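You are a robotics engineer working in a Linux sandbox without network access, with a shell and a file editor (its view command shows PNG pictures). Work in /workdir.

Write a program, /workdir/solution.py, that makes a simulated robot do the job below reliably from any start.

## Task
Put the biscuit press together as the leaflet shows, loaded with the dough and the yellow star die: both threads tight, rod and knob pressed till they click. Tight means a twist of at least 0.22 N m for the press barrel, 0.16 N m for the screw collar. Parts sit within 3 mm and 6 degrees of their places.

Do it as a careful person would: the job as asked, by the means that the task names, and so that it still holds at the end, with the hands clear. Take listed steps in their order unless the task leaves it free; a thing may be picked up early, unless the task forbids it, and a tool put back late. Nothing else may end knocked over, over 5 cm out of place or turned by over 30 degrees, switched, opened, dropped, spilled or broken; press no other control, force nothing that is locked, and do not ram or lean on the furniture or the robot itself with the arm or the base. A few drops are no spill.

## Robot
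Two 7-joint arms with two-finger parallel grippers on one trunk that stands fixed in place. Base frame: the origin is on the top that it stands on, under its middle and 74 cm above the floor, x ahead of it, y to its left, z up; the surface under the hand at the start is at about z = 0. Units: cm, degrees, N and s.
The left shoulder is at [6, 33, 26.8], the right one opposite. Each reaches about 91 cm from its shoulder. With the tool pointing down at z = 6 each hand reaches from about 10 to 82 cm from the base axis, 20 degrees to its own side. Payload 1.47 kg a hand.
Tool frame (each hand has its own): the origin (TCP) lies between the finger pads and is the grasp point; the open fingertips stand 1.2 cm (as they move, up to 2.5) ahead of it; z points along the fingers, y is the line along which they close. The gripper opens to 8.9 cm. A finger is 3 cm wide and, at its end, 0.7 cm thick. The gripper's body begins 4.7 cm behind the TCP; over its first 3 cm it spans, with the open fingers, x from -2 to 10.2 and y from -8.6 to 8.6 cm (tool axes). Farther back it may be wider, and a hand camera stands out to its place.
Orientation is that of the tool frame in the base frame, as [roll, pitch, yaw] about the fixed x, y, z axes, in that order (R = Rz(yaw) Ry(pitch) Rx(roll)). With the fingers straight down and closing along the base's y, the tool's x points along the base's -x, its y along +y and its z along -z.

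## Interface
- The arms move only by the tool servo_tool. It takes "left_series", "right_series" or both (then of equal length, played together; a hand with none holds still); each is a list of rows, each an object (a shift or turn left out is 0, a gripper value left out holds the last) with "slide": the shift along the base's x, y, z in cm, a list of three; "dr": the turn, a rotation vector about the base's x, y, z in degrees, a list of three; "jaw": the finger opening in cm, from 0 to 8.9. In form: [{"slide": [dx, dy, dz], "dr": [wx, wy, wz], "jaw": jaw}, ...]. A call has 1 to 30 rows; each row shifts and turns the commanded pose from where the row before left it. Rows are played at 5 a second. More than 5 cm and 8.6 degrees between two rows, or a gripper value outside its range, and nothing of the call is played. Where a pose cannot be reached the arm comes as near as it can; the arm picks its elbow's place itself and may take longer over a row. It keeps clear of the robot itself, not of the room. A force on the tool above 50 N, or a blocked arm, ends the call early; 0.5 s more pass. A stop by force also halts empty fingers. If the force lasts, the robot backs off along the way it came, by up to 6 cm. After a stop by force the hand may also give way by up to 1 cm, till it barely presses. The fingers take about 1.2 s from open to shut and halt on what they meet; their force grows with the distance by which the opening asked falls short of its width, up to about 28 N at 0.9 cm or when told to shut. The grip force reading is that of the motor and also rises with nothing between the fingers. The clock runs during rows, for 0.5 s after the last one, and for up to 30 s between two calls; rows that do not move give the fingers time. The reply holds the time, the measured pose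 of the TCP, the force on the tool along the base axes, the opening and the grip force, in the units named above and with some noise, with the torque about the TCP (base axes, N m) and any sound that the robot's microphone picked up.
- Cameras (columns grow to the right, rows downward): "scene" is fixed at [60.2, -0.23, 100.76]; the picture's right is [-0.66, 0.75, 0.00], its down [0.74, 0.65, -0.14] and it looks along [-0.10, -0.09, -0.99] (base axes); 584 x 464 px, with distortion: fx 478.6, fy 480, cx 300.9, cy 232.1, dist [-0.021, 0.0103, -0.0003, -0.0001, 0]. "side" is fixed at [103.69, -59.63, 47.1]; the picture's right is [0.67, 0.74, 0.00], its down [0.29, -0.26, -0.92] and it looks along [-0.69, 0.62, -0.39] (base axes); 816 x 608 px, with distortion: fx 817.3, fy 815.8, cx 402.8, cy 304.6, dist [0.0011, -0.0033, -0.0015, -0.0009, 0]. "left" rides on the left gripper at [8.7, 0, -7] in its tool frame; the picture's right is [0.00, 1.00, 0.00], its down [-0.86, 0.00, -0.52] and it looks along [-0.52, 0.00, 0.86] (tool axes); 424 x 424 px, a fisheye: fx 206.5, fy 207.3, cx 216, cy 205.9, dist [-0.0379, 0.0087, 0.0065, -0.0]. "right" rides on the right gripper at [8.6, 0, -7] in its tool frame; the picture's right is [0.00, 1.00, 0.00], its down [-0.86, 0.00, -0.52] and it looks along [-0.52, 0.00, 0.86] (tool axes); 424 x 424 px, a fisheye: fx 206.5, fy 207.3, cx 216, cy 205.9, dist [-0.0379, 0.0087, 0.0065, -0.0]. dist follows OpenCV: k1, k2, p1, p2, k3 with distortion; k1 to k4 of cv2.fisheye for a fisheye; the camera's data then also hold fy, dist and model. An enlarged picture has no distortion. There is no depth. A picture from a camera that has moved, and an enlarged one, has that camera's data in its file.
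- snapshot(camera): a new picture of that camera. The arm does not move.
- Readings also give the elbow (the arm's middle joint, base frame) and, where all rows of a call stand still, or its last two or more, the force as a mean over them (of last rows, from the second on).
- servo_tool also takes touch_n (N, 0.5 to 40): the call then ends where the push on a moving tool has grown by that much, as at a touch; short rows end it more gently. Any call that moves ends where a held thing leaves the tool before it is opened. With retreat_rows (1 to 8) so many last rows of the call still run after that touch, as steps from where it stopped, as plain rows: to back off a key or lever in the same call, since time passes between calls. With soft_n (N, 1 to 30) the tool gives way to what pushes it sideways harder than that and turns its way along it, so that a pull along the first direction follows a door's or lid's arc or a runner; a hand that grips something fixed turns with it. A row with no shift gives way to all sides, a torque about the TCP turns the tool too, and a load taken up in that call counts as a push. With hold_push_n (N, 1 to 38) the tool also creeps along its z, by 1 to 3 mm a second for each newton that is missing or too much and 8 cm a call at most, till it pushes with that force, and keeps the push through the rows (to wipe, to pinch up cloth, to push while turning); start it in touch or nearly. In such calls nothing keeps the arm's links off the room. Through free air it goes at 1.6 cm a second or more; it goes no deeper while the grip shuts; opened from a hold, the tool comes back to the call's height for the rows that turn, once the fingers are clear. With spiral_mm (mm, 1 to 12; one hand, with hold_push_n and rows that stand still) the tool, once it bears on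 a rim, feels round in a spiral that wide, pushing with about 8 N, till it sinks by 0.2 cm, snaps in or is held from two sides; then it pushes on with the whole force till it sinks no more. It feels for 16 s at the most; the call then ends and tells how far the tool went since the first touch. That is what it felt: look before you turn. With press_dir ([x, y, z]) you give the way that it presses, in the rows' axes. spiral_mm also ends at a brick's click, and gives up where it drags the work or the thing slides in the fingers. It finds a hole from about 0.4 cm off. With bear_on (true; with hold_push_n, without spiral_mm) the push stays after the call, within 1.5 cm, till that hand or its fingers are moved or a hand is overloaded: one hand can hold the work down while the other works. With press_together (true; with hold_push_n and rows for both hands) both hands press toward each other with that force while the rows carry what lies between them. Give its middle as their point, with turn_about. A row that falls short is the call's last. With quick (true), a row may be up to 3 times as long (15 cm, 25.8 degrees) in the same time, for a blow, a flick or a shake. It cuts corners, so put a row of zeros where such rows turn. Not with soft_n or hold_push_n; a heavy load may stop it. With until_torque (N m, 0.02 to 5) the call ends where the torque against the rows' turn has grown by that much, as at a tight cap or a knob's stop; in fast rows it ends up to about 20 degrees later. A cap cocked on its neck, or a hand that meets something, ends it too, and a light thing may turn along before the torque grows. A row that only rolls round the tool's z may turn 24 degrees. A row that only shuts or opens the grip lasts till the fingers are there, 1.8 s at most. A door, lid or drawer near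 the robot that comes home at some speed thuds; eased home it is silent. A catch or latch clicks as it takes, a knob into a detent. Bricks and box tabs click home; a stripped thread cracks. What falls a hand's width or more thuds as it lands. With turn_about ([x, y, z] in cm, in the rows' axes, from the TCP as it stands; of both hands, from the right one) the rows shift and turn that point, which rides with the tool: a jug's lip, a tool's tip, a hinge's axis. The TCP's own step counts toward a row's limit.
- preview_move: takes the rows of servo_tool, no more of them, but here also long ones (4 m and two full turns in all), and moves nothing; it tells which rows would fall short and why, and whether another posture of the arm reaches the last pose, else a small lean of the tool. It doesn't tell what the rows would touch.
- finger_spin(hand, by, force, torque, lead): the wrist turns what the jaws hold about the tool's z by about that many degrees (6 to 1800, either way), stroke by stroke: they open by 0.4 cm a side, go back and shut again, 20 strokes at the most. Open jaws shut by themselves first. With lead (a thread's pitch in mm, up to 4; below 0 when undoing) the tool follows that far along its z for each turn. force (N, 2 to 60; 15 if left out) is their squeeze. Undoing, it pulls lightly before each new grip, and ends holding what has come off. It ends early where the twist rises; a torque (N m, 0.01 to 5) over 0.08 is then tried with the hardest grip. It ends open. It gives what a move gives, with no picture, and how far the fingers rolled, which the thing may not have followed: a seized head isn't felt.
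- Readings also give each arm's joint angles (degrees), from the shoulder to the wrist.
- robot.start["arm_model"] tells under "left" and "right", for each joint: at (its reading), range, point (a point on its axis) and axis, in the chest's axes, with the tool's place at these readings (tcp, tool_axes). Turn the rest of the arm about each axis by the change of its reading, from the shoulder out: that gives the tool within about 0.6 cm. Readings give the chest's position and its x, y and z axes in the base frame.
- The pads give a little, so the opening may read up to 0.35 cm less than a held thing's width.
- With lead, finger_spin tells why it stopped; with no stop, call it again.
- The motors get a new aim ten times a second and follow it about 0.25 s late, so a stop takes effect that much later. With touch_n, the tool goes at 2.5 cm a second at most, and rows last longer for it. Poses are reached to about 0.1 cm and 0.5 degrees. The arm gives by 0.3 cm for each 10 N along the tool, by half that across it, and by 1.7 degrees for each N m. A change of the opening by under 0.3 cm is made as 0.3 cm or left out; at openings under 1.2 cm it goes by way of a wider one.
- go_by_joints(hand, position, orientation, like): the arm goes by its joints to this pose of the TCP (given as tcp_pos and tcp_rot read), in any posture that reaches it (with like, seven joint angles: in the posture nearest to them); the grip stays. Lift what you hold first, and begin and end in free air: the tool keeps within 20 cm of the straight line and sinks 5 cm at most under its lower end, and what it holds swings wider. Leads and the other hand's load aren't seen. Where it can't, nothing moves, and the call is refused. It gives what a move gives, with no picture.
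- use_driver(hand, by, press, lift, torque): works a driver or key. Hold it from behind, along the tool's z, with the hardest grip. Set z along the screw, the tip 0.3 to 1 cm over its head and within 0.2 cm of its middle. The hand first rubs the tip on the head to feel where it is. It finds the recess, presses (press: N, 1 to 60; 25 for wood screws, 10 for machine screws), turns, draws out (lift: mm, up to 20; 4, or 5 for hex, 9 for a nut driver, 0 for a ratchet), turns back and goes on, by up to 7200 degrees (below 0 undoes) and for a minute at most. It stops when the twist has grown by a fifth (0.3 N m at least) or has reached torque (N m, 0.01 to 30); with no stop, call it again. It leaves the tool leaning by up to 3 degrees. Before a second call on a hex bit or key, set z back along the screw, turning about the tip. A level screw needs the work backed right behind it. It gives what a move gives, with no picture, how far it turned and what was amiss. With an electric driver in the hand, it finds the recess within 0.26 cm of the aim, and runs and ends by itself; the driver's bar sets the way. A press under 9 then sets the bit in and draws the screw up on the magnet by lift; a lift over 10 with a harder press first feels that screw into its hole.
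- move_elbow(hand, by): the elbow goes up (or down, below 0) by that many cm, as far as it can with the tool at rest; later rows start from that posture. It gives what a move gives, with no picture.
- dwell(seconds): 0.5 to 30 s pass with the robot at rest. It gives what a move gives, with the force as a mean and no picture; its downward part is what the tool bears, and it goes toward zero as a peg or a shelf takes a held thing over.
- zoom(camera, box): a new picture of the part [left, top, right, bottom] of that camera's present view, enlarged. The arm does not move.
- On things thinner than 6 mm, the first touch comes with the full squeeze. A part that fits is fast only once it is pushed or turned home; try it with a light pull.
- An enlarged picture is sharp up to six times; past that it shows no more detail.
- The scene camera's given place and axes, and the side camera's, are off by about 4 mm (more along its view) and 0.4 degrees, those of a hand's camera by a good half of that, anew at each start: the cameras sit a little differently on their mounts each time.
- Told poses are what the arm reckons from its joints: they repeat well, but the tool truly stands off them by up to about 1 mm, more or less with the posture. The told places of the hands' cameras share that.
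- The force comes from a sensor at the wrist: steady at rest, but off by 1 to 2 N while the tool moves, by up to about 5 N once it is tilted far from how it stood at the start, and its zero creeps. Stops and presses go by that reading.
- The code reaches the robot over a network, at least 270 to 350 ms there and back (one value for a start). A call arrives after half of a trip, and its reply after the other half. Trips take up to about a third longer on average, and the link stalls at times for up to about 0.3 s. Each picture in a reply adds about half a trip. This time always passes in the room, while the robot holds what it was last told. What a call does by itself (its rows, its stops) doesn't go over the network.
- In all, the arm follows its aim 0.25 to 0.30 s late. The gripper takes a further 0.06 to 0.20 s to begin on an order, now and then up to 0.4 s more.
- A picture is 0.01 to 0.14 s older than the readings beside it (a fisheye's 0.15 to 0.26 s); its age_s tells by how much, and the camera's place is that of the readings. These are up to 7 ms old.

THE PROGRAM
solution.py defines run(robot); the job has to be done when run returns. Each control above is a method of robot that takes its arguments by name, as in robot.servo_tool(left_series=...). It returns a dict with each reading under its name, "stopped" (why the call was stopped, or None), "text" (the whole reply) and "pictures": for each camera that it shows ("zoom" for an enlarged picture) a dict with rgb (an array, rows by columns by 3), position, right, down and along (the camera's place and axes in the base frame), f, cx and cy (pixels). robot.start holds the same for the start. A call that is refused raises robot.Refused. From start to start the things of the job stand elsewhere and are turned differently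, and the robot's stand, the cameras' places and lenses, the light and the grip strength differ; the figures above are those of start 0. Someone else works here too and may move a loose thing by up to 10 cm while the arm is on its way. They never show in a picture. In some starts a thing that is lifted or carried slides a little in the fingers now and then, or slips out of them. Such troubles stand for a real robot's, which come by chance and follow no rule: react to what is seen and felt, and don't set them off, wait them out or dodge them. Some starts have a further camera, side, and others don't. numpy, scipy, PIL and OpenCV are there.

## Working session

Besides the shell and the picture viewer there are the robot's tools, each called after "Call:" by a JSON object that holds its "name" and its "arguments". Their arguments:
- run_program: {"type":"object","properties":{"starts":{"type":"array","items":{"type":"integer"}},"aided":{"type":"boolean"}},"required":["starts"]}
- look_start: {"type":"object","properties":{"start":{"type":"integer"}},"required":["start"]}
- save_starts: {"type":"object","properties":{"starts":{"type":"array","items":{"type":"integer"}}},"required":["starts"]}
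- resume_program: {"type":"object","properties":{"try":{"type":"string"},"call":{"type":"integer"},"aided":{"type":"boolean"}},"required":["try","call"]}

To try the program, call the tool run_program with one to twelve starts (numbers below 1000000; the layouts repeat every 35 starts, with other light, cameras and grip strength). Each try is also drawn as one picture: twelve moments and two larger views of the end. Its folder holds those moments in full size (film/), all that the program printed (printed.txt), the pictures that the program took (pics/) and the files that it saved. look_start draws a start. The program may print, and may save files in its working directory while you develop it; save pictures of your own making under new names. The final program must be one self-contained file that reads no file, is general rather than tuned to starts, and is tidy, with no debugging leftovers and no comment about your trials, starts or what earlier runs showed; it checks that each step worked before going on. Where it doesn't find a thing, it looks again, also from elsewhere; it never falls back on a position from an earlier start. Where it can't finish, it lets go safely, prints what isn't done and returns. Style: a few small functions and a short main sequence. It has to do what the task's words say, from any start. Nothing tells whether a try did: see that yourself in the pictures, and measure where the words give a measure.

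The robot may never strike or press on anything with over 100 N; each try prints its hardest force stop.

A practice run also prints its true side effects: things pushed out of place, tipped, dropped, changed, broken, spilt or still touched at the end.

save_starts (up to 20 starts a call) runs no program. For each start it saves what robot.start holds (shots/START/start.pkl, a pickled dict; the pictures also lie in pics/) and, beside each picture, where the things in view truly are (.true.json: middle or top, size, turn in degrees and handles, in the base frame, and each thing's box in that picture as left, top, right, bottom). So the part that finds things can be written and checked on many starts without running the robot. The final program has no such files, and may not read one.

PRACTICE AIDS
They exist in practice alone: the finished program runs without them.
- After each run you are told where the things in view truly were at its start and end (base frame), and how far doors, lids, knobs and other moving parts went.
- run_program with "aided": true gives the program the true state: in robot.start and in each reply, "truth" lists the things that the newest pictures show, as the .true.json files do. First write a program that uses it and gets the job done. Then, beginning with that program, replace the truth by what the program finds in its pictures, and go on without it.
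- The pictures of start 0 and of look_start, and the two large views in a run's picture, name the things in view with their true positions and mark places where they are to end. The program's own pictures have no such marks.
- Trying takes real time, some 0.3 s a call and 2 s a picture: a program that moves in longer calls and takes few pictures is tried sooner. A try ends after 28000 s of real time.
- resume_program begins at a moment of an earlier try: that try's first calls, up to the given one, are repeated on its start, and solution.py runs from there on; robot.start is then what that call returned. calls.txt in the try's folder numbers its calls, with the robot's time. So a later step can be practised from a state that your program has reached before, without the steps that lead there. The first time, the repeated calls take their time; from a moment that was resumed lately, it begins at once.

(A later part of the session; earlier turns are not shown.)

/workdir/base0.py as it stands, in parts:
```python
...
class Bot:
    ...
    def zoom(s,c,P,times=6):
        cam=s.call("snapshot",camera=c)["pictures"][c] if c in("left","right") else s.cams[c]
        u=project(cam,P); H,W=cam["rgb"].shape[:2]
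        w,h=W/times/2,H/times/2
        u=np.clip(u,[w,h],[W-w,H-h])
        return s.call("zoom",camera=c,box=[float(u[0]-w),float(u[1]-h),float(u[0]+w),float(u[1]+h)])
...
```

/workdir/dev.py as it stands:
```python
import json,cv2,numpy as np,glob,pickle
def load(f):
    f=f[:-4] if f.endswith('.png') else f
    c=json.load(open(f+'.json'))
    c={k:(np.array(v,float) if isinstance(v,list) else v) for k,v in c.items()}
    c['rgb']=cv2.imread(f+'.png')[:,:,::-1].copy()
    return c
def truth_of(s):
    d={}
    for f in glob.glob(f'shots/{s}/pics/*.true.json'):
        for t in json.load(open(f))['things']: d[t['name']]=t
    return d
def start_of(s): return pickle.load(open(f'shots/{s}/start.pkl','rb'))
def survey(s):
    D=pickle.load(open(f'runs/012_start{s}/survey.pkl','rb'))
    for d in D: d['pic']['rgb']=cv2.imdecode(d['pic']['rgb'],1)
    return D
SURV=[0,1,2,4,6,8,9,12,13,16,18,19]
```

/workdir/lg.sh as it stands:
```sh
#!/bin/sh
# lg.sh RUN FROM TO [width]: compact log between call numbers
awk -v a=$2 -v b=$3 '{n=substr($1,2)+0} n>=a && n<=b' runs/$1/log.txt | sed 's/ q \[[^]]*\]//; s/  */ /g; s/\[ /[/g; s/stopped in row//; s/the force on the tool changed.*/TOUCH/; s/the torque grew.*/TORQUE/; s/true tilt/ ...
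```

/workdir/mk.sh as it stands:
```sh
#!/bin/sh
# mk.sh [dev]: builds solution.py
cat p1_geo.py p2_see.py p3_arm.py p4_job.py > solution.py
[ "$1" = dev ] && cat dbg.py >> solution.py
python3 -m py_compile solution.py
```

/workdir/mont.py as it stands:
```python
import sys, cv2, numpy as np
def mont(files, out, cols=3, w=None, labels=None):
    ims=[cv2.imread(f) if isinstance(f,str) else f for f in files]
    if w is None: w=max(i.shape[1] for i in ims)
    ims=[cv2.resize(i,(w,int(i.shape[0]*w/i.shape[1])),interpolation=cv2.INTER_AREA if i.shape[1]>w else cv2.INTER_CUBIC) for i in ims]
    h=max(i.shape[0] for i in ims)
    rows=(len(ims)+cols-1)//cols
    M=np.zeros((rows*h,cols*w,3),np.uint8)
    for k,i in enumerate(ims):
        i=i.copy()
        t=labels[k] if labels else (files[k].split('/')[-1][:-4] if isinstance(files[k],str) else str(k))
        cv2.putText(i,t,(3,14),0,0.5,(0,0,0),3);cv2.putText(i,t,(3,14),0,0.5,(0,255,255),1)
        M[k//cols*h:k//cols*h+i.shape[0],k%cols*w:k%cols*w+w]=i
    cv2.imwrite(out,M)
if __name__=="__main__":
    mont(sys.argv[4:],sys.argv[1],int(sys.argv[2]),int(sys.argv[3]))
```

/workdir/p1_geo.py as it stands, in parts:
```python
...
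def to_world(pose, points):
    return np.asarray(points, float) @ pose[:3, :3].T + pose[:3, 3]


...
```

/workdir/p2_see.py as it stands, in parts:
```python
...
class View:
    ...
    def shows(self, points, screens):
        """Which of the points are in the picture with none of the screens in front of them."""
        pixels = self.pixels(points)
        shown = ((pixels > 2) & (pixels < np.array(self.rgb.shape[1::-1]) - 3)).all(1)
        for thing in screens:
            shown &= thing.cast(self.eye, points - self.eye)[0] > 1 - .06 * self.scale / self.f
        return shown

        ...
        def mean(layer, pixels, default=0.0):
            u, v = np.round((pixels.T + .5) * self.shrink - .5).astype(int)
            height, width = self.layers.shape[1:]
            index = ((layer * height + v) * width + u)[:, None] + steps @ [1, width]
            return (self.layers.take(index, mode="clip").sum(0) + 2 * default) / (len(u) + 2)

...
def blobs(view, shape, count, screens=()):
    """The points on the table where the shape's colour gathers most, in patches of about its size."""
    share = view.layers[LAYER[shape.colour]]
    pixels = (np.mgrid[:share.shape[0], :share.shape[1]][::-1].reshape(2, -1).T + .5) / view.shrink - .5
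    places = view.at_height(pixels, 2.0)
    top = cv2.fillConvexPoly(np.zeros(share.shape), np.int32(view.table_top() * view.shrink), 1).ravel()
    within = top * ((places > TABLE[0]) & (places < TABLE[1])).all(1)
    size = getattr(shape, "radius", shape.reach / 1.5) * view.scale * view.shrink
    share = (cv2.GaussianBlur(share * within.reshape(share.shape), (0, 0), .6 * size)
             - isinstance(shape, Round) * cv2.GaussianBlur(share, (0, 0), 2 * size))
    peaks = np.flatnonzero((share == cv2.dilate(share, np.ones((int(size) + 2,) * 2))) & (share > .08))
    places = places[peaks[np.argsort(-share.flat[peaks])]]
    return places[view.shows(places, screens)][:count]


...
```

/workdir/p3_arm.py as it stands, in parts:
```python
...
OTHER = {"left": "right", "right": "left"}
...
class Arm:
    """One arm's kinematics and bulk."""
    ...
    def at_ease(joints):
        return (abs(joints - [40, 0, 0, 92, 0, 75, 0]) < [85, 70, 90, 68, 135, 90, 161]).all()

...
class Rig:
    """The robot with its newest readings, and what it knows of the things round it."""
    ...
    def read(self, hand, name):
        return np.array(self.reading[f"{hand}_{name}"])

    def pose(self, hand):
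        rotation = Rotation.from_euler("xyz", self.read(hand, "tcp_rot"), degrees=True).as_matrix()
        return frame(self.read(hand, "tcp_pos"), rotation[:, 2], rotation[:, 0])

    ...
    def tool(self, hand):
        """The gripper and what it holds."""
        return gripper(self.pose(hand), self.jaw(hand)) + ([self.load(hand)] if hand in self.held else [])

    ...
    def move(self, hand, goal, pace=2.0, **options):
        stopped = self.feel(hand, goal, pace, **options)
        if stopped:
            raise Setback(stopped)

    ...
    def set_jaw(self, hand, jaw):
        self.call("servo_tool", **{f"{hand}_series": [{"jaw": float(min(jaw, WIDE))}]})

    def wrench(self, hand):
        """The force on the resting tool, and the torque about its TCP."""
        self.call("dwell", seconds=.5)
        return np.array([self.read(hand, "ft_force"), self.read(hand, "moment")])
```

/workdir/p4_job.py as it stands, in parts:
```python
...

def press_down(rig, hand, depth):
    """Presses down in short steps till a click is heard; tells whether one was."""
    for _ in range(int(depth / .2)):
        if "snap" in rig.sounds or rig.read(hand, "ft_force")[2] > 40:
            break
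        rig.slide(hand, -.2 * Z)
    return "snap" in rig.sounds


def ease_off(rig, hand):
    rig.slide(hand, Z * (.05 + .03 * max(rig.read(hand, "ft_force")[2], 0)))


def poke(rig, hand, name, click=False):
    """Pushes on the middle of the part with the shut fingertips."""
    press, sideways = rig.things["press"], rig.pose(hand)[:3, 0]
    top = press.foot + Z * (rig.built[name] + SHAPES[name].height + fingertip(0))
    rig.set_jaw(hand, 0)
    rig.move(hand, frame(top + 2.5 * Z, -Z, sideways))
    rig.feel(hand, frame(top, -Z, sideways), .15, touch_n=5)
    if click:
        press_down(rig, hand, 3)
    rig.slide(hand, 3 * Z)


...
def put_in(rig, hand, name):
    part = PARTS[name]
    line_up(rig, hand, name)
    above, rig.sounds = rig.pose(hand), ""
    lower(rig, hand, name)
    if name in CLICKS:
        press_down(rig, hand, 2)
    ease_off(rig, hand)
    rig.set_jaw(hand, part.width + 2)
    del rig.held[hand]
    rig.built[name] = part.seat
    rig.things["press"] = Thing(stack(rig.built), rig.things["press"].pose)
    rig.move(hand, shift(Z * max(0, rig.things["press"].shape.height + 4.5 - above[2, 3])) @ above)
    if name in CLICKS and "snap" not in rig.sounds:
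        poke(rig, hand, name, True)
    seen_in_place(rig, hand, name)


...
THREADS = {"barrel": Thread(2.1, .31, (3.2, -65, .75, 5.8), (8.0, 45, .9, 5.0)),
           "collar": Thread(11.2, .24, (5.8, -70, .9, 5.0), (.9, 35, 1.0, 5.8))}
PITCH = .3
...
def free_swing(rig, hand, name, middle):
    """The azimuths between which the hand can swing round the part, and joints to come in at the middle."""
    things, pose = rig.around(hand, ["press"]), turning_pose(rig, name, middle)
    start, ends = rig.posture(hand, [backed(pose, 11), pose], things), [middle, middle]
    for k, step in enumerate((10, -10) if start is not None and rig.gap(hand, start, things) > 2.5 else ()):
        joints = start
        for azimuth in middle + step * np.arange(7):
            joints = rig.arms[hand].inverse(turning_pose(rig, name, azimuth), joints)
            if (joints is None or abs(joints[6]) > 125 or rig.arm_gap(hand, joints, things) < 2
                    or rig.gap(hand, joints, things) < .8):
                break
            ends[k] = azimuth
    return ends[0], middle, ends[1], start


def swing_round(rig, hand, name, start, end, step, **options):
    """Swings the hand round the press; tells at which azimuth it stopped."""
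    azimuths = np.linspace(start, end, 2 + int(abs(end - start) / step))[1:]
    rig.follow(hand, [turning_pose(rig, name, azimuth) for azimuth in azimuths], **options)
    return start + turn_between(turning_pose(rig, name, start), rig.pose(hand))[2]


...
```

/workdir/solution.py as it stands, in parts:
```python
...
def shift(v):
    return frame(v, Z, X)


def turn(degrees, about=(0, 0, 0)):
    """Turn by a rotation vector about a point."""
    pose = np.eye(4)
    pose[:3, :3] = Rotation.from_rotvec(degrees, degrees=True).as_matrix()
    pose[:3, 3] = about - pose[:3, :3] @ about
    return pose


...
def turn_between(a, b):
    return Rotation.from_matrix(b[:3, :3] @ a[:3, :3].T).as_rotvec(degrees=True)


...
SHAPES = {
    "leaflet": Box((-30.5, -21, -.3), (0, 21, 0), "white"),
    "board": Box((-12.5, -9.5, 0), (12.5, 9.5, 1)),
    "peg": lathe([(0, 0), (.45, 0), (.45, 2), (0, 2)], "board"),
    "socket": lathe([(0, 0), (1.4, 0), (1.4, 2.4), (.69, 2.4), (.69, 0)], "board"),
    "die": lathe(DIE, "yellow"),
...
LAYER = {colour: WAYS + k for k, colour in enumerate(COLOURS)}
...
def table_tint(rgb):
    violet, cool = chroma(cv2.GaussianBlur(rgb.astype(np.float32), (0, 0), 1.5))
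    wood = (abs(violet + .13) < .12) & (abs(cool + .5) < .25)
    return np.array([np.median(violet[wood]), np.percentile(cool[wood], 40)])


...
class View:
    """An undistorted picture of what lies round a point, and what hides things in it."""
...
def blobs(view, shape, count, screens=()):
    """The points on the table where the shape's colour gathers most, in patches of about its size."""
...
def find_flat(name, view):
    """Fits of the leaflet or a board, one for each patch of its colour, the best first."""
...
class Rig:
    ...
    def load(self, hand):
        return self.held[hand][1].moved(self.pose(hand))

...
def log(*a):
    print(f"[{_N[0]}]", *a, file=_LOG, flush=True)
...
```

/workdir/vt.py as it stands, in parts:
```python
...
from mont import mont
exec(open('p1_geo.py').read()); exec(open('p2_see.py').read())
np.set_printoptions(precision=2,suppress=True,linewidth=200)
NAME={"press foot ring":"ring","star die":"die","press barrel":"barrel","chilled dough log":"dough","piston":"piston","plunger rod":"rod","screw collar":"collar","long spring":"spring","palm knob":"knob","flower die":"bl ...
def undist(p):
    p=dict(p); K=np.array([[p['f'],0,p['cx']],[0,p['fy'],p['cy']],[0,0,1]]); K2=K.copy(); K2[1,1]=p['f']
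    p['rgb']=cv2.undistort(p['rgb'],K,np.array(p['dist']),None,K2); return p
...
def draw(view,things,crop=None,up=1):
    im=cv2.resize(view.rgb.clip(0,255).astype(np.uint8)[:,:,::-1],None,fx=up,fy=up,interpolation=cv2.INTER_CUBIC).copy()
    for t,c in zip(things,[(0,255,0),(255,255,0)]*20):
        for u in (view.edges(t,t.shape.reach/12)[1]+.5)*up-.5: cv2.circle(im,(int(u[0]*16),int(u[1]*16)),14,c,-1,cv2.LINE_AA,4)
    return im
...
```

```bash
cd /workdir; grep -n "do_step\|seen_in_place\|SETBACK\|HEARD\|poke\|twist -> 0.[1-9]" runs/015_start5/log.txt | sed 's/ q \[[^]]*\]//' | cut -c1-170; N=$(grep "line_up.*rod" runs/015_start5/log.txt | head -1 | sed 's/\[\([0-9]*\)\].*/\1/'); sh lg.sh 015_start5 $N $((N+45))
```

```text
1:[0] > do_step ['die']
53:[42]    seen_in_place -> sc 0.66 foot [-0.06 -0.18  1.3 ] tilt 0.6 0.2s
54:[42] > do_step ['barrel']
107:[84]    seen_in_place -> sc 0.78 foot [ 0.   -0.08  3.05] tilt 0.5 0.2s
200:[176]    twist -> 0.259 0.0s
204:[180]    twist -> 0.294 0.0s
206:[182]    twist -> 0.315 0.0s
213:[190]    twist -> 0.236 0.0s
215:[192]    twist -> 0.229 0.0s
217:[194]    twist -> 0.660 0.0s
224:[200] > do_step ['dough']
266:[232]    seen_in_place -> sc 0.47 foot [-0.1   0.11  2.04] tilt 0.5 0.2s
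267:[232] > do_step ['piston']
308:[263]    seen_in_place -> sc 0.81 foot [ 0.06 -0.05  8.3 ] tilt 0.5 0.3s
309:[263] > do_step ['rod']
350:[294] t608 L 1 rows [47.02 -4.35 16.21] F [-3.6  2.7 14.8] Mz 0.0 op 0.99 27.6 HEARD snap  
356:[299]    seen_in_place -> sc 0.55 foot [ 0.02 -0.04 10.48] tilt 0.3 0.3s
357:[299] > do_step ['collar']
399:[331]    seen_in_place -> sc 0.87 foot [-0.    0.02 11.93] tilt 0.5 0.3s
487:[419]    twist -> 0.133 0.0s
491:[423]    twist -> 0.249 0.0s
496:[429]    twist -> 0.211 0.0s
498:[431]    twist -> 0.202 0.0s
500:[433]    twist -> 0.235 0.0s
502:[435]    twist -> 0.228 0.0s
504:[437]    twist -> 0.153 0.0s
506:[439]    twist -> 0.243 0.0s
513:[445] > do_step ['spring']
555:[477]    seen_in_place -> sc 0.88 foot [-0.14  0.08 13.86] tilt 0.6 0.3s
556:[477] > do_step ['knob']
609:[518] > poke ['left', 'knob']
623:[531] t1129 L 1 rows [47.19 -3.99 25.18] F [-3.7  4.4 28.7] Mz -0.01 op 0.0 22.1 HEARD snap  
627:[534]    seen_in_place -> sc 0.83 foot [ 0.    0.07 19.82] tilt 0.4 0.3s
[276] t582 L 9 rows [37.6 21.08 16.45] F [-0.1 0.3 -0.4] Mz 0.0 op 0.99 28.1 
[276] > put_in ['left', 'rod']
[276] > line_up ['left', 'rod']
[277] t583 R jaw 8.9 [35.04 -38.03 32.05] F [0.5 0.4 0.1] Mz 0.01 op 8.87 0.0 
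[278] t586 R joints [46.99 -21.03 28.32] F [0.3 0.6 0.4] Mz 0.0 op 8.87 0.0 
[279] t588 L joints [46.99 -4.46 20.99] F [-0.2 -0.1 -0.2] Mz 0.0 op 0.99 27.6 
[281] fit press sc 0.86 foot [46.75 -3.83 -0.21] tilt 0.4 err [-0.06 0.29 -0.21] tt 0 ['280_left', '281_right']
[281] fit rod sc 0.45 foot [46.96 -4.06 14.59] tilt 0.9 err [-0.1 0.39 -0.06] tt 0 ['280_left', '281_right']
[281] fit rod sc 0.42 foot [46.93 -5.31 15.16] tilt 1.2 err [-0. -0.73 0.51] tt 0 ['280_left', '281_right']
[282] t591 L 1 rows [46.69 -4.1 20.8 ] F [0. -0.2 0. ] Mz 0.01 op 0.99 28.0 
[284] fit press sc 0.87 foot [46.73 -3.81 -0.2 ] tilt 0.3 err [-0.07 0.3 -0.2 ] tt 0 ['283_left', '284_right']
[284] fit rod sc 0.49 foot [46.65 -3.69 14.45] tilt 0.8 err [-0.01 0.58 0. ] tt 0 ['283_left', '284_right']
[284] fit rod sc 0.35 foot [46.65 -4.89 14.93] tilt 0.8 err [0. -0.63 0.48] tt 0 ['283_left', '284_right']
[284] > lower ['left', 'rod']
[285] t594 L 5 rows [46.77 -4.12 18.69] F [0.1 -0.3 -0.4] Mz 0.01 op 0.99 28.2 
[286] t599 L 21 rows [46.86 -4.15 16.78] F [-0.2 0.1 0.8] Mz 0.0 op 0.99 28.0 STOP  20  TOUCH
[286] > press_down ['left']
[287] t600 L 1 rows [46.87 -4.16 16.79] F [-1.1 0.6 3.4] Mz 0.01 op 0.99 28.1 
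[288] t601 L 1 rows [46.88 -4.19 16.58] F [-1.2 0.4 3.4] Mz 0.01 op 0.99 27.6 
[289] t602 L 1 rows [46.89 -4.21 16.43] F [-1.4 1. 4. ] Mz 0.01 op 0.99 28.4 
[290] t604 L 1 rows [46.87 -4.23 16.25] F [-1.2 1.3 4. ] Mz 0.01 op 0.99 28.0 
[291] t605 L 1 rows [46.87 -4.22 16.05] F [-0.6 0.8 4.6] Mz 0.01 op 0.99 27.9 
[292] t606 L 1 rows [46.88 -4.22 15.95] F [-1.2 0.1 5.1] Mz 0.01 op 0.99 27.7 
[293] t607 L 1 rows [46.85 -4.2 15.83] F [-1. 0.9 6.4] Mz 0.01 op 0.99 27.8 
[294] t608 L 1 rows [47.02 -4.35 16.21] F [-3.6 2.7 14.8] Mz 0.0 op 0.99 27.6 HEARD snap 
[295] t609 L 1 rows [47.01 -4.35 16.63] F [-0.9 1.7 13.5] Mz 0.0 op 0.99 28.2 
[296] t611 L jaw 3.0 [46.99 -4.34 16.62] F [-0.3 0. 0. ] Mz 0.0 op 2.96 0.1 
[297] t613 L 5 rows [46.54 -3.9 24.44] F [0.1 -0.1 -0.3] Mz 0.01 op 2.96 0.0 
[299] fit press sc 0.83 foot [46.84 -3.95 -0.18] tilt 0.4 err [-0.06 0.36 -0.18] tt 0 ['298_left', '299_right']
[299] fit rod sc 0.55 foot [46.86 -3.92 10.3 ] tilt 0.5 err [-0.06 0.42 -0.05] tt 0 ['298_left', '299_right']
[299] seen_in_place -> sc 0.55 foot [0.02 -0.04 10.48] tilt 0.3 0.3s
[299] > do_step ['collar']
[299] > survey ['press', 'collar']
[300] t616 L joints [34.98 38.01 31.97] F [0.1 -0.9 -0.2] Mz 0.0 op 2.96 0.1 
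[301] t619 R joints [34.98 -38. 32.04] F [0.2 0.5 0.2] Mz 0.01 op 8.87 0.0 
[303] rec press sc 0.81 foot [46.94 -4.53 -0.18] tilt 0.0 err [0.04 -0.23 -0.18] tt 0 ['303_scene']
[304] rec collar sc 0.94 foot [43.61 18.21 0.48] tilt 0.0 err [0.01 -0.19 -0.57] tt 0 ['304_scene']
[304] > pick_up ['collar']
[305] t624 L jaw 8.4 [35. 37.97 31.97] F [-0.5 -0.2 0.2] Mz 0.0 op 8.41 0.0 
[306] t626 L joints [43.72 18.02 18.66] F [-0.3 0.1 0.3] Mz 0.01 op 8.41 0.1 
[307] rec collar sc 0.90 foot [43.6 18.69 1.19] tilt 0.0 err [0. 0.29 0.14] tt 0 ['307_left']
[308] t628 L joints [43.54 18.69 9.59] F [-0.1 -0.3 -0.2] Mz 0.01 op 8.41 0.0 
[309] rec collar sc 0.85 foot [43.66 18.71 1.35] tilt 0.0 err [0.06 0.31 0.3 ] tt 0 ['307_left', '309_left']
[310] t631 L joints [43.48 18.67 8.63] F [0.1 -0.2 0.2] Mz 0.01 op 8.41 0.0 
[311] t634 L 12 rows [43.46 18.68 4. ] F [0. 0. 0.3] Mz 0.01 op 8.41 0.1 
[312] t636 L jaw 0.0 [43.43 18.69 3.98] F [0.1 0. 0.4] Mz 0.01 op 5.71 27.7 
[313] t640 L 10 rows [43.44 18.68 13. ] F [-0.2 -0.1 -0.1] Mz 0.0 op 5.71 27.2 
[313] > put_in ['left', 'collar']
[313] > line_up ['left', 'collar']
[314] t641 R jaw 8.9 [35.01 -37.97 32.03] F [0.2 0.3 0. ] Mz 0.01 op 8.87 0.1 
[315] t644 R joints [47.08 -21.17 36.58] F [0.4 0.7 0.6] Mz 0.0 op 8.87 0.0 
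[316] t646 L joints [43.4 18.62 38.07] F [-0.2 -0.7 -0.1] Mz 0.01 op 5.71 27.6 
[317] t648 L joints [46.98 -4.61 37.95] F [0.1 -0.4 -0.7] Mz 0.0 op 5.71 27.9 
[318] t650 L joints [47.01 -4.54 25.83] F [0.1 0. 0.2] Mz 0.01 op 5.71 27.7 
[320] fit press sc 0.86 foot [46.84 -3.93 -0.24] tilt 0.3 err [-0.06 0.38 -0.24] tt 0 ['319_left', '320_right']
[320] fit collar sc 0.77 foot [47.09 -4.3 22.82] tilt 0.9 err [0.01 0.39 -0.03] tt 0 ['319_left', '320_right']
[320] fit collar sc 0.77 foot [47.11 -4.21 22.77] tilt 0.4 err [0.01 0.48 -0.08] tt 0 ['319_left', '320_right']
[321] t652 L 1 rows [46.7 -4.1 25.67] F [-0.2 0.2 -0.3] Mz 0.01 op 5.71 27.1 
```

View /workdir/runs/015_start5/film.png

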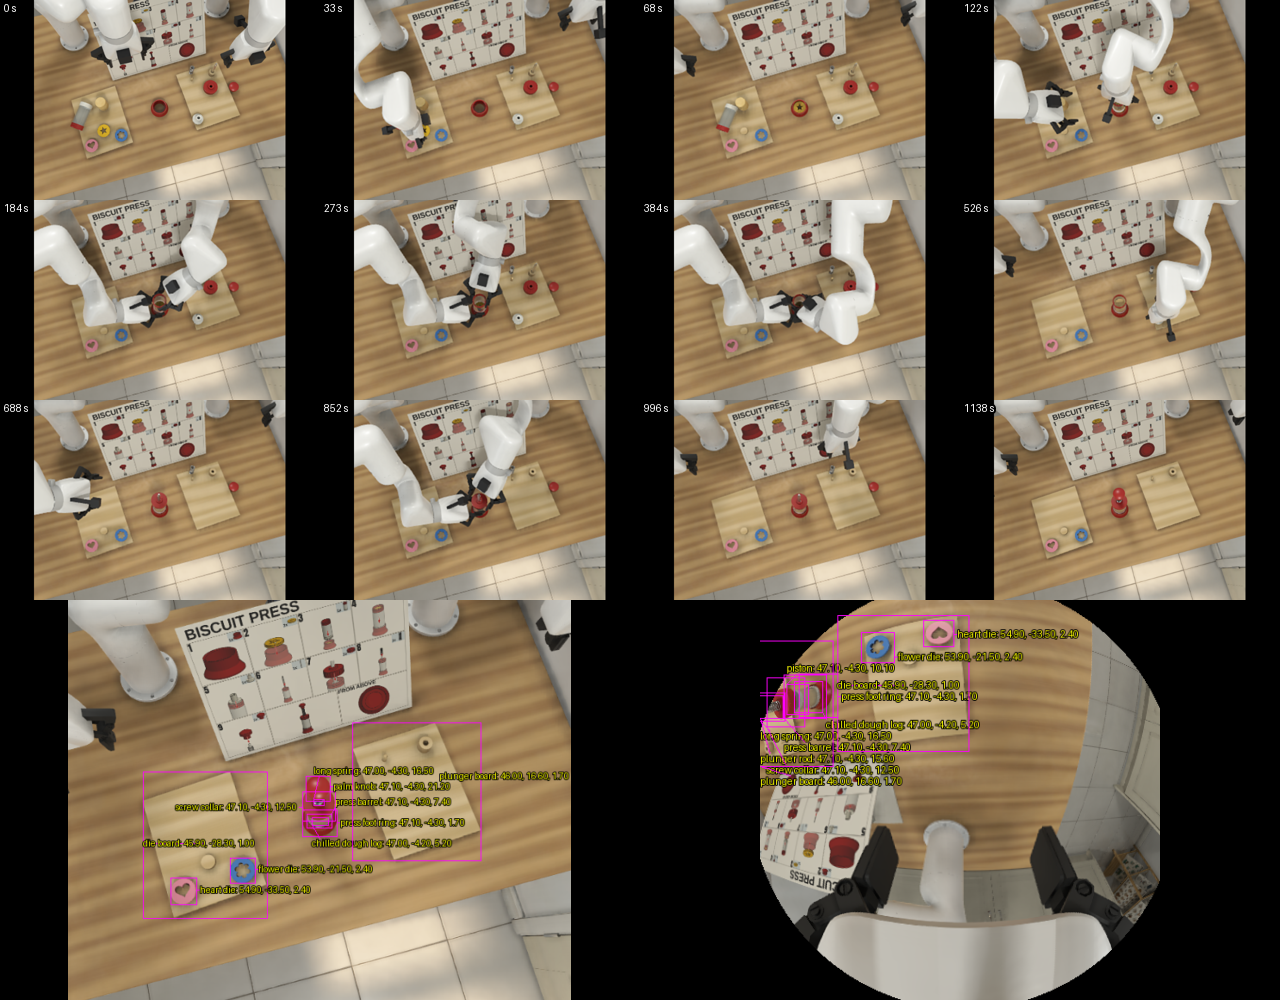

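```bash
cd /workdir && sh lg.sh 015_start5 172 195 | cut -c1-110; echo; sh lg.sh 015_start5 414 440 | cut -c1-110; echo; sh lg.sh 015_start5 499 532 | cut -c1-110; grep -m1 "torque grew" runs/015_start5/log.txt | sed 's/.*STOP//'; grep -o "q \[[^]]*\]" runs/015_start5/log.txt | sed -n '62,70p'
```

```text
[172] t396 L jaw 0.0 [46.01 -3.68 11.12] F [1.8 -0.3 1.2] Mz -0.04 op 4.99 27.2 
[173] t402 L 30 rows [46.65 -3.25 11.09] F [1.7 0.2 -0.4] Mz -0.1 op 4.99 27.6 STOP  23  TORQUE
[174] twist -> 0.040 0.0s
[175] t406 L 28 rows [46.87 -3.26 11.06] F [1.2 0.5 -0.4] Mz -0.33 op 4.99 27.1 STOP  7  TORQUE
[176] twist -> 0.259 0.0s
[177] t409 L 1 rows [46.89 -3.25 11.06] F [1.5 0.5 -0.4] Mz -0.03 op 4.99 27.2 
[178] twist -> 0.074 0.0s
[179] t411 L 23 rows [46.89 -3.25 11.08] F [1.9 0.5 -0.6] Mz -0.24 op 4.99 27.0 STOP  2  TORQUE
[180] twist -> 0.294 0.0s
[181] t414 L 1 rows [46.92 -3.24 11.08] F [1.4 -0.3 -0.5] Mz 0.12 op 4.99 27.2 
[182] twist -> 0.315 0.0s
[183] t417 L jaw 6.6 [46.88 -3.26 11.04] F [1.1 0.5 -0.5] Mz -0.11 op 6.61 0.0 
[184] t418 L 1 rows [46.87 -3.21 11.07] F [0.6 0.5 -0.4] Mz -0.07 op 6.61 0.0 
[186] t422 L jaw 0.0 [46.84 -3.18 11.07] F [0.5 0.5 -0.4] Mz -0.03 op 4.96 27.6 
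[187] t424 L 25 rows [46.88 -3.18 11.07] F [1.2 0.4 0.1] Mz -0.1 op 4.96 27.7 STOP  2  TORQUE
[188] twist -> 0.042 0.0s
[189] t426 L 24 rows [46.89 -3.18 11.06] F [1.2 0.4 -0.7] Mz -0.25 op 4.96 27.9 STOP  2  TORQUE
[190] twist -> 0.236 0.0s
[191] t429 L 1 rows [46.92 -3.22 11.06] F [1.4 1.4 -0.1] Mz 0.05 op 4.96 27.1 
[192] twist -> 0.229 0.0s
[193] t431 L 1 rows [46.9 -3.22 11.08] F [2.9 1.1 -0.2] Mz 0.62 op 4.96 27.4 
[194] twist -> 0.660 0.0s
[195] t434 L jaw 6.6 [46.77 -3.26 11.03] F [0.8 0.7 -0.4] Mz -0.07 op 6.61 0.0 

[415] t929 L jaw 0.0 [46.62 -3.82 13.2 ] F [1.2 0.6 1.2] Mz -0.07 op 5.77 27.3 
[416] t937 L 30 rows [47.08 -3.71 13.14] F [1.5 0.1 0.9] Mz -0.02 op 5.77 27.1 STOP  24  TORQUE
[417] twist -> 0.061 0.0s
[418] t942 L 18 rows [47.29 -3.78 13.12] F [-0.7 -0.1 0.4] Mz -0.04 op 5.77 27.4 STOP  11  TORQUE
[419] twist -> 0.133 0.0s
[420] t944 L 1 rows [47.35 -3.83 13.14] F [-2. 1.6 1.2] Mz 0.09 op 5.77 26.8 
[421] twist -> 0.032 0.0s
[422] t947 L 9 rows [47.38 -3.83 13.14] F [-1.2 1.3 0. ] Mz -0.04 op 5.77 27.0 STOP  3  TORQUE
[423] twist -> 0.249 0.0s
[424] t950 L jaw 7.4 [47.38 -3.84 13.13] F [-0.3 0.9 -0.9] Mz 0.07 op 7.39 0.1 
[425] t953 L 8 rows [47.01 -3.59 12.97] F [0.2 0.8 0.1] Mz -0.02 op 7.39 0.0 
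[427] t956 L jaw 0.0 [47.04 -3.6 13. ] F [0.5 0.5 0.7] Mz -0.04 op 5.77 27.1 
[428] t958 L 25 rows [47.04 -3.61 13.01] F [0.7 0.5 0. ] Mz -0.19 op 5.77 27.3 STOP  3  TORQUE
[429] twist -> 0.211 0.0s
[430] t960 L 1 rows [47.09 -3.63 13.02] F [-0.2 0.2 0.5] Mz 0.19 op 5.77 27.7 
[431] twist -> 0.202 0.0s
[432] t963 L 1 rows [47.05 -3.66 13.02] F [2.3 1.3 0.1] Mz 0.19 op 5.77 27.5 
[433] twist -> 0.235 0.0s
[434] t966 L 1 rows [47.05 -3.67 13.02] F [2.8 1.7 0.3] Mz 0.23 op 5.77 27.4 
[435] twist -> 0.228 0.0s
[436] t968 L 1 rows [47.06 -3.64 13.03] F [3. 1. -0.2] Mz 0.24 op 5.77 27.5 
[437] twist -> 0.153 0.0s
[438] t971 L 1 rows [47.05 -3.65 13.03] F [3. 0.6 -0.4] Mz 0.29 op 5.77 27.5 
[439] twist -> 0.243 0.0s
[440] t974 L jaw 7.4 [46.93 -3.71 13.01] F [0.2 0.5 -0.3] Mz -0.01 op 7.39 0.0 

[500] fit press sc 0.84 foot [46.96 -3.9 -0.27] tilt 0.2 err [-0.04 0.41 -0.27] tt 0 ['499_left', '500_right']
[500] fit knob sc 0.76 foot [46.94 -3.53 22.36] tilt 0.4 err [-0.05 0.46 -0.04] tt 0 ['499_left', '500_right']
[500] fit knob sc 0.75 foot [46.94 -3.53 22.35] tilt 0.2 err [-0.05 0.46 -0.05] tt 0 ['499_left', '500_right']
[501] t1087 L 1 rows [46.83 -4.16 26.39] F [-0.3 0.5 -0.3] Mz 0.01 op 3.92 26.7 
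[503] fit press sc 0.83 foot [46.96 -3.86 -0.31] tilt 0.1 err [-0.04 0.44 -0.31] tt 0 ['502_left', '503_right'
[503] fit knob sc 0.75 foot [46.96 -3.77 22.57] tilt 0.4 err [-0.13 0.52 -0.03] tt 0 ['502_left', '503_right']
[503] fit knob sc 0.75 foot [46.96 -3.77 22.57] tilt 0.4 err [-0.13 0.52 -0.03] tt 0 ['502_left', '503_right']
[503] > lower ['left', 'knob']
[504] t1090 L 3 rows [46.87 -4.24 24.98] F [-0.4 0.3 -0.2] Mz 0.01 op 3.92 27.2 
[505] t1094 L 19 rows [46.89 -4.24 23.55] F [-0.3 0.4 0.8] Mz 0.01 op 3.92 27.0 STOP  16  TOUCH
[505] > press_down ['left']
[506] t1095 L 1 rows [46.84 -4.23 23.54] F [-0.2 0.1 2.8] Mz 0.01 op 3.92 27.5 
[507] t1096 L 1 rows [46.91 -4.26 23.54] F [-1. 1.2 5.8] Mz 0.01 op 3.92 26.8 
[508] t1097 L 1 rows [46.92 -4.26 23.53] F [-1.2 1.7 8.9] Mz 0.01 op 3.92 27.0 
[509] t1098 L 1 rows [46.93 -4.25 23.52] F [-1.9 1.8 11.1] Mz 0.0 op 3.92 26.9 
[510] t1100 L 1 rows [46.95 -4.27 23.51] F [-2.1 2.7 12.8] Mz 0.01 op 3.92 26.7 
[511] t1101 L 1 rows [46.98 -4.28 23.49] F [-2.3 2.4 16.4] Mz 0.01 op 3.92 27.3 
[512] t1102 L 1 rows [46.98 -4.3 23.48] F [-2.1 3.2 17.9] Mz 0.01 op 3.92 27.2 
[513] t1103 L 1 rows [47.02 -4.31 23.48] F [-3. 2.8 20.5] Mz 0.01 op 3.92 27.3 
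[514] t1104 L 1 rows [47.08 -4.37 23.47] F [-3.6 3.2 22.9] Mz 0.01 op 3.92 26.3 
[515] t1105 L 1 rows [47.11 -4.41 23.46] F [-3.7 3.4 25.3] Mz 0.01 op 3.92 27.1 
[516] t1106 L 1 rows [47.05 -4.37 23.48] F [-1.5 1.7 15.1] Mz 0.01 op 3.92 27.0 
[517] t1109 L jaw 6.0 [47.03 -4.35 23.56] F [-0.8 0.2 0.4] Mz 0.01 op 6.0 0.0 
[518] t1110 L 2 rows [46.63 -3.97 26. ] F [0. 0.2 0.1] Mz 0.01 op 6.0 0.0 
[518] > poke ['left', 'knob']
[519] t1112 L jaw 0.0 [46.62 -3.99 26. ] F [-0.1 0.3 0.2] Mz 0.01 op 0.0 15.5 
[520] t1113 L 1 rows [47.02 -3.83 27.69] F [-0.2 0.4 0.3] Mz 0.02 op 0.0 15.1 
[521] t1118 L 18 rows [47.01 -3.85 25.35] F [-0.3 0.2 3.4] Mz 0.01 op 0.0 22.5 
[521] > press_down ['left']
[522] t1119 L 1 rows [47.09 -3.87 25.32] F [-0.7 0.6 6.1] Mz 0.0 op 0.0 21.7 
[523] t1120 L 1 rows [47.09 -3.91 25.31] F [-0.6 0.7 8.7] Mz 0.01 op 0.0 21.6 
[524] t1121 L 1 rows [47.12 -3.89 25.3 ] F [-0.8 0.2 9.8] Mz 0.01 op 0.0 22.3 
[525] t1122 L 1 rows [47.18 -3.92 25.33] F [-1.2 0.7 12.1] Mz 0.0 op 0.0 21.9 
[526] t1124 L 1 rows [47.18 -3.93 25.32] F [-1.3 1.2 14.9] Mz 0.0 op 0.0 21.8 
[527] t1125 L 1 rows [47.18 -3.95 25.32] F [-2.1 1.8 18.2] Mz 0.0 op 0.0 22.1 
[528] t1126 L 1 rows [47.2 -3.97 25.31] F [-2.9 2.5 20.8] Mz -0.01 op 0.0 21.8 
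[529] t1127 L 1 rows [47.23 -4.02 25.3 ] F [-3.8 3.5 23.4] Mz -0.01 op 0.0 21.8 
[530] t1128 L 1 rows [47.23 -4. 25.26] F [-3.2 3.7 26.1] Mz 0.0 op 0.0 22.1 
[531] t1129 L 1 rows [47.19 -3.99 25.18] F [-3.7 4.4 28.7] Mz -0.01 op 0.0 22.1 HEARD snap 
[532] t1131 L 2 rows [47.01 -3.85 26.08] F [-0.6 0.1 -0.1] Mz 0.0 op 0.0 15.4 
 stopped in row 21 (left hand): the torque grew by the amount asked; the commanded pose is now the measured one 
q [ 16   1   5 131  61  49  68]
q [ 26  16   7 125  74  37  60]
q [ 92  24 -46 119 176  -3  28]
q [ 92  24 -47 119 176  -2  28]
q [ 50  13 -15 129  89  31  60]
q [ 43  22 -17 117  67  56  55]
q [ 35  43 -13  79  43  91  41]
q [ 35  43 -13  79  43  91  41]
q [ 93  24 -46 119 170  -2  36]
```

```bash
cd /workdir && python3 - <<'E'
s=open('p4_job.py').read()
a=s.index("def press_down("); b=s.index("def ease_off(")
s=s[:a]+'''def press_down(rig, hand):
    """Presses straight down in short steps till a click is heard, the force is great or the grip slides."""
    start = rig.pose(hand)
    for _ in range(25):
        sunk = start[2, 3] - rig.pose(hand)[2, 3]
        if "snap" in rig.sounds or rig.read(hand, "ft_force")[2] > 40 or sunk > 2:
            return
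        rig.move(hand, shift(-(sunk + .25) * Z) @ start)


'''+s[b:]
s=s.replace("press_down(rig, hand, 3)","press_down(rig, hand)").replace("press_down(rig, hand, 2)","press_down(rig, hand)")
s=s.replace("Z * (.05 + .03 * max(","Z * (.05 + .06 * max(")
s=s.replace("if (joints is None or abs(joints[6]) > 125 or rig.arm_gap","if (joints is None or not Arm.at_ease(joints) or abs(joints[6]) > 125 or rig.arm_gap")
open('p4_job.py','w').write(s)
s=open('p3_arm.py').read()
s=s.replace("abs(joints - [40, 0, 0, 92, 0, 75, 0]) < [85, 70, 90, 68, 135, 90, 161]","abs(joints - [40, 0, 0, 92, 0, 90, 0]) < [85, 70, 90, 68, 135, 72, 161]")
open('p3_arm.py','w').write(s)
E
sh mk.sh dev; cat >> solution.py <<'E'

def stroke(rig, hand, name, first, last):
    def tz(h, rest):
        f, m = np.array([rig.read(h, "ft_force"), rig.read(h, "moment")]) - rest
        return m[2] + np.cross(rig.pose(h)[:3, 3] - rig.things["press"].foot, f)[2] / 100
    rest = rig.wrench(OTHER[hand]); own = np.array([rig.read(hand, "ft_force"), rig.read(hand, "moment")])
    rig.set_jaw(hand, 0); now = first
    while now > last + 3:
        before, now = now, swing_round(rig, hand, name, now, last, 2.5, until_torque=.15)
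        rig.built[name] = max(THREADS[name].home, rig.built[name] - PITCH * (before - now) / 360)
        rig.wrench(hand); log("TQ run", f"{now:.1f} own {tz(hand, own):.2f} holder {tz(OTHER[hand], rest):.2f}")
        if abs(tz(OTHER[hand], rest)) > .12 and not getattr(rig, "x" + name, 0):
            setattr(rig, "x" + name, 1); p0 = rig.pose(hand); h0 = rig.pose(OTHER[hand])
            for k in range(45):
                rig.move(hand, turn(-.7 * Z, rig.things["press"].foot) @ rig.pose(hand)); o = []
                for _ in range(2):
                    rig.wrench(hand); o += [tz(hand, own), -tz(OTHER[hand], rest)]
                log("TQ", k, f"{-turn_between(p0, rig.pose(hand))[2]:.1f} {-turn_between(h0, rig.pose(OTHER[hand]))[2]:.1f}", np.array(o), rig.sounds[-20:])
            return now - 25, True
    return now, bool(getattr(rig, "x" + name, 0))
_st = stroke
def stroke(rig, hand, name, first, last):
    return (first, True) if getattr(rig, "x" + name, 0) else _st(rig, hand, name, first, last)
E
```

```text
(no output)
```

Call:
{"name": "run_program", "arguments": {"starts": [3], "aided": true}}

```text
start 3: the program ran to its end; ended at 39 s after 28 calls; force stops 0; side effects: none; picture: runs/016_start3/film.png
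truly, at the start (base frame, cm): press foot ring middle [46.7, -5.2, 1.7], turned 82.0 degrees; star die middle [50.2, -28.1, 2.4], turned 75.0 degrees; chilled dough log middle [39.1, -18.6, 4.1], turned 155.0 degrees; piston middle [36.4, 20.9, 2.8], turned -23.0 degrees; long spring middle [54.8, 23.9, 3.8], turned 55.0 degrees; press barrel middle [47.4, -19.9, 3.5], turned -178.0 degrees; plunger rod middle [36.8, 25.8, 6.3], turned 92.0 degrees; screw collar middle [45.4, 19.6, 2.3], turned 16.0 degrees; palm knob middle [47.2, 29.7, 2.6], turned -46.0 degrees; biscuit press leaflet middle [19.6, -3.5, 13.3], turned 90.0 degrees; plunger board middle [45.0, 21.1, 1.7], turned 92.0 degrees; die board middle [45.8, -26.9, 1.0], turned 75.0 degrees; flower die middle [55.6, -23.4, 2.4], turned 75.0 degrees; heart die middle [52.4, -35.0, 2.4], turned 75.0 degrees
truly, at the end (base frame, cm): press foot ring middle [46.7, -5.2, 1.7], turned 82.0 degrees; star die middle [50.2, -28.1, 2.4], turned 75.0 degrees; chilled dough log middle [39.1, -18.6, 4.1], turned 155.0 degrees; piston middle [36.4, 20.9, 2.8], turned -23.0 degrees; long spring middle [54.8, 23.9, 3.8], turned 55.0 degrees; press barrel middle [47.4, -19.9, 3.5], turned -178.0 degrees; plunger rod middle [36.8, 25.8, 6.3], turned 92.0 degrees; screw collar middle [45.4, 19.6, 2.3], turned 16.0 degrees; palm knob middle [47.2, 29.7, 2.6], turned -46.0 degrees; plunger board middle [45.0, 21.1, 1.7], turned 92.0 degrees; heart die middle [52.4, -35.0, 2.4], turned 75.0 degrees; die board middle [45.8, -26.9, 1.0], turned 75.0 degrees; flower die middle [55.6, -23.4, 2.4], turned 75.0 degrees; biscuit press leaflet middle [19.6, -3.5, 13.3], turned 90.0 degrees
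die: the leaflet and the two boards were not all found
die: the leaflet and the two boards were not all found
die: the leaflet and the two boards were not all found
die: the leaflet and the two boards were not all found
die: the leaflet and the two boards were not all found
die: the leaflet and the two boards were not all found
die: the leaflet and the two boards were not all found
die: the leaflet and the two boards were not all found
Not done: die, barrel, dough, piston, rod, collar, spring, knob.
```

```bash
cd /workdir && cp solution.py /tmp/exp_torque.py && ls runs/016_start3/pics | head -12 && cat > /tmp/c.py <<'E'
exec(open('vt.py').read())
f=sorted(glob.glob('runs/016_start3/pics/*zoom.png'))[0]; p=load(f)
v=View(p,table_tint(load('runs/016_start3/pics/000_scene.png')['rgb']),np.array([42.,0,0]))
out=[]
for n in ('leaflet','board'):
    print(blobs(v,SHAPES[n],3)); F=find_flat(n,v); out+=F
    print(n,[(t.middle,round(t.score,2)) for t in F])
im=draw(v,out); L=[cv2.cvtColor((v.layers[LAYER[c]]*255).astype(np.uint8),8) for c in ('board','white','wood')]
mont([im]+L,'v/m.png',2,584)
E
python3 - < /tmp/c.py
```

```text
000_left.json
000_left.png
000_right.json
000_right.png
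000_scene.json
000_scene.png
000_side.json
000_side.png
006_zoom.json
006_zoom.png
010_zoom.json
010_zoom.png
[]
leaflet []
[[ 46.52  20.01   2.  ]
 [ 42.36 -28.73   2.  ]]
board [(array([44.54, 20.78,  0.5 ]), np.float64(0.8)), (array([ 45.25, -27.39,   0.5 ]), np.float64(0.68))]
```

View /workdir/v/m.png

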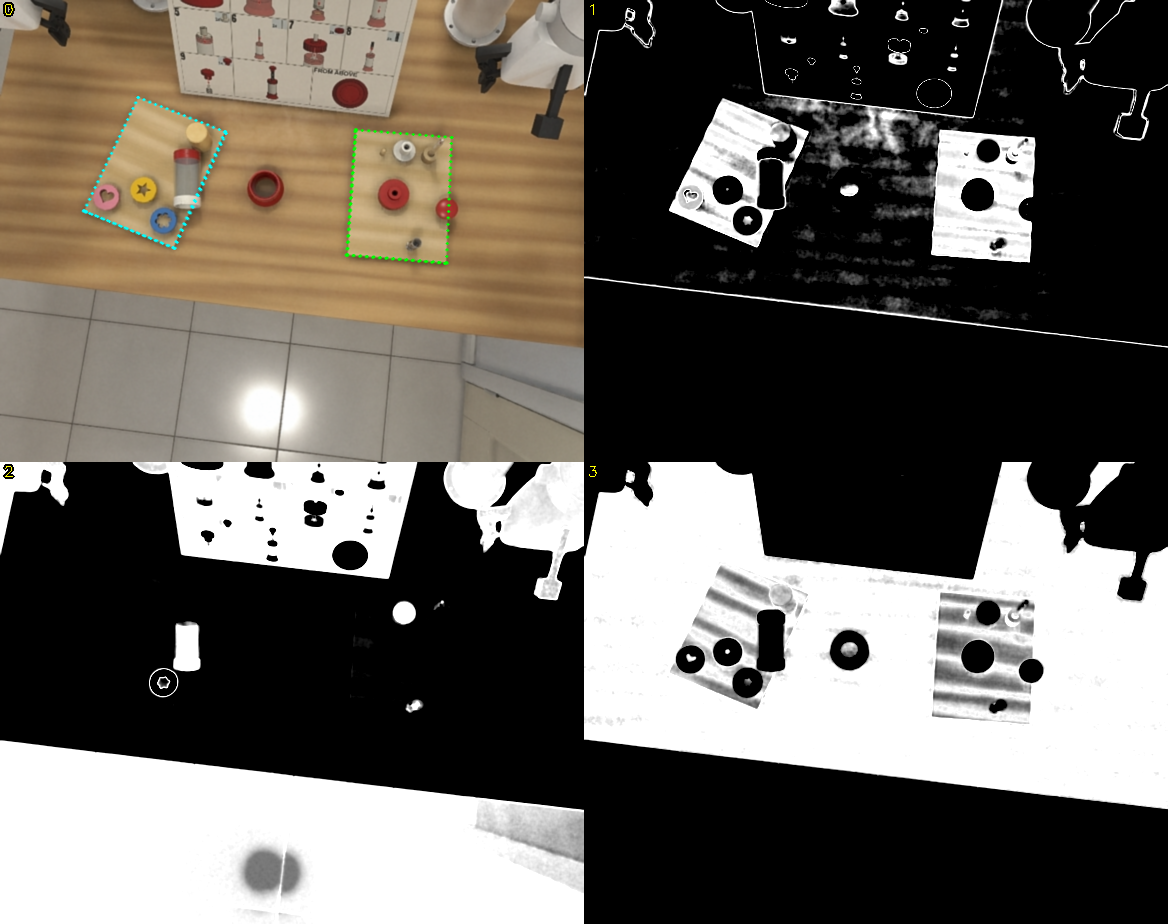

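```bash
cd /workdir && python3 - <<'E'
s=open('p2_see.py').read()
s=s.replace("(0, 0), .6 * size)\n","(0, 0), .6 * size, borderType=cv2.BORDER_CONSTANT)\n")
open('p2_see.py','w').write(s)
E
cat > /tmp/c.py <<'E'
exec(open('vt.py').read())
import time
for n in range(20):
    st=start_of(n); p=st['pictures']['scene']; p=undist({**json.load(open(f'shots/{n}/pics/000_scene.json')),'rgb':p['rgb']}); T={NAME[k]:v for k,v in truth_of(n).items()}
    rig=Rig(type('F',(),{'start':st})); t=time.time()
    v=View(p,rig.tints['scene'],np.array([42.,0,0]),rig.tool('left')+rig.tool('right'))
    L=find_flat('leaflet',v); B=find_flat('board',v)
    base=shift([*T['leaflet']['centre'][:2],0])@turn((T['leaflet']['yaw']-90)*Z)@shift([9.5,0,0])
    vis=v.shows(to_world(base@turn(60.5*Y),np.array([(x,y,0) for x in np.linspace(-30,0,7) for y in np.linspace(-21,21,7)])),[]).mean()
    print(n,'vis %.2f'%vis,[(round(float(t.score),2),np.round(t.foot-base[:3,3],1)[:2].tolist()) for t in L[:2]],[(round(float(b.score),2),round(float(min(np.linalg.norm(b.foot[:2]-T[k]['centre'][:2]) for k in('die board','rod board'))),1)) for b in B],'%.1fs'%(time.time()-t))
E
python3 - < /tmp/c.py
```

```text
0 vis 0.98 [(0.76, [-0.1, 0.1]), (0.51, [-0.2, 21.2])] [(0.77, 0.0), (0.74, 0.3)] 1.8s
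1 vis 1.00 [(0.69, [-0.5, -0.1])] [(0.77, 0.6), (0.61, 0.5), (0.23, 43.3)] 1.8s
2 vis 0.94 [(0.63, [0.7, -0.1])] [(0.73, 0.6), (0.63, 0.7)] 1.3s
3 vis 0.69 [(0.59, [-0.8, -0.4])] [(0.8, 0.6), (0.66, 0.7)] 1.5s
4 vis 0.69 [(0.69, [-1.4, -0.3])] [(0.71, 1.0), (0.69, 0.8)] 1.5s
5 vis 0.90 [(0.71, [-0.6, -0.5]), (0.32, [-1.4, 25.6])] [(0.77, 0.8), (0.66, 0.6)] 1.9s
6 vis 1.00 [(0.6, [0.4, 10.6]), (0.59, [0.3, -11.2])] [(0.77, 0.5), (0.6, 0.4)] 1.8s
7 vis 0.88 [(0.65, [-0.7, 0.6])] [(0.76, 1.0), (0.65, 0.8)] 1.5s
8 vis 1.00 [(0.65, [-1.1, -0.1])] [(0.76, 1.1), (0.68, 0.9)] 1.5s
9 vis 0.86 [(0.79, [-0.1, -0.3])] [(0.75, 0.3), (0.74, 0.4)] 1.8s
10 vis 0.86 [(0.54, [-0.6, -0.1])] [(0.79, 0.1), (0.73, 0.5)] 1.8s
11 vis 0.92 [(0.75, [-0.9, -0.1])] [(0.79, 0.9), (0.66, 1.2)] 1.6s
12 vis 0.78 [(0.74, [0.5, -0.3])] [(0.74, 0.6), (0.73, 0.6)] 1.7s
13 vis 0.84 [(0.82, [-0.0, 0.6]), (0.43, [22.0, -31.1])] [(0.79, 0.8), (0.69, 0.6)] 2.0s
14 vis 0.88 [(0.74, [0.2, 0.2])] [(0.73, 0.1), (0.64, 0.1)] 1.7s
15 vis 1.00 [(0.66, [0.5, -0.3])] [(0.77, 0.6), (0.67, 0.3)] 1.5s
16 vis 1.00 [(0.75, [1.5, -0.3])] [(0.74, 1.7), (0.64, 1.4)] 1.4s
17 vis 1.00 [(0.7, [-0.0, 0.5])] [(0.74, 0.3), (0.65, 0.5)] 1.5s
18 vis 1.00 [(0.76, [-0.0, 0.6])] [(0.76, 0.5), (0.69, 0.5)] 1.4s
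19 vis 1.00 [(0.72, [0.1, 0.2])] [(0.77, 0.2), (0.7, 0.2)] 1.3s
```

```bash
cd /workdir && awk '/^def stroke/{n++} n>=2' /tmp/exp_torque.py > exp_torque.py; sh mk.sh dev; cat exp_torque.py >> solution.py; head -3 exp_torque.py
```

```text
def stroke(rig, hand, name, first, last):
    def tz(h, rest):
        f, m = np.array([rig.read(h, "ft_force"), rig.read(h, "moment")]) - rest
```

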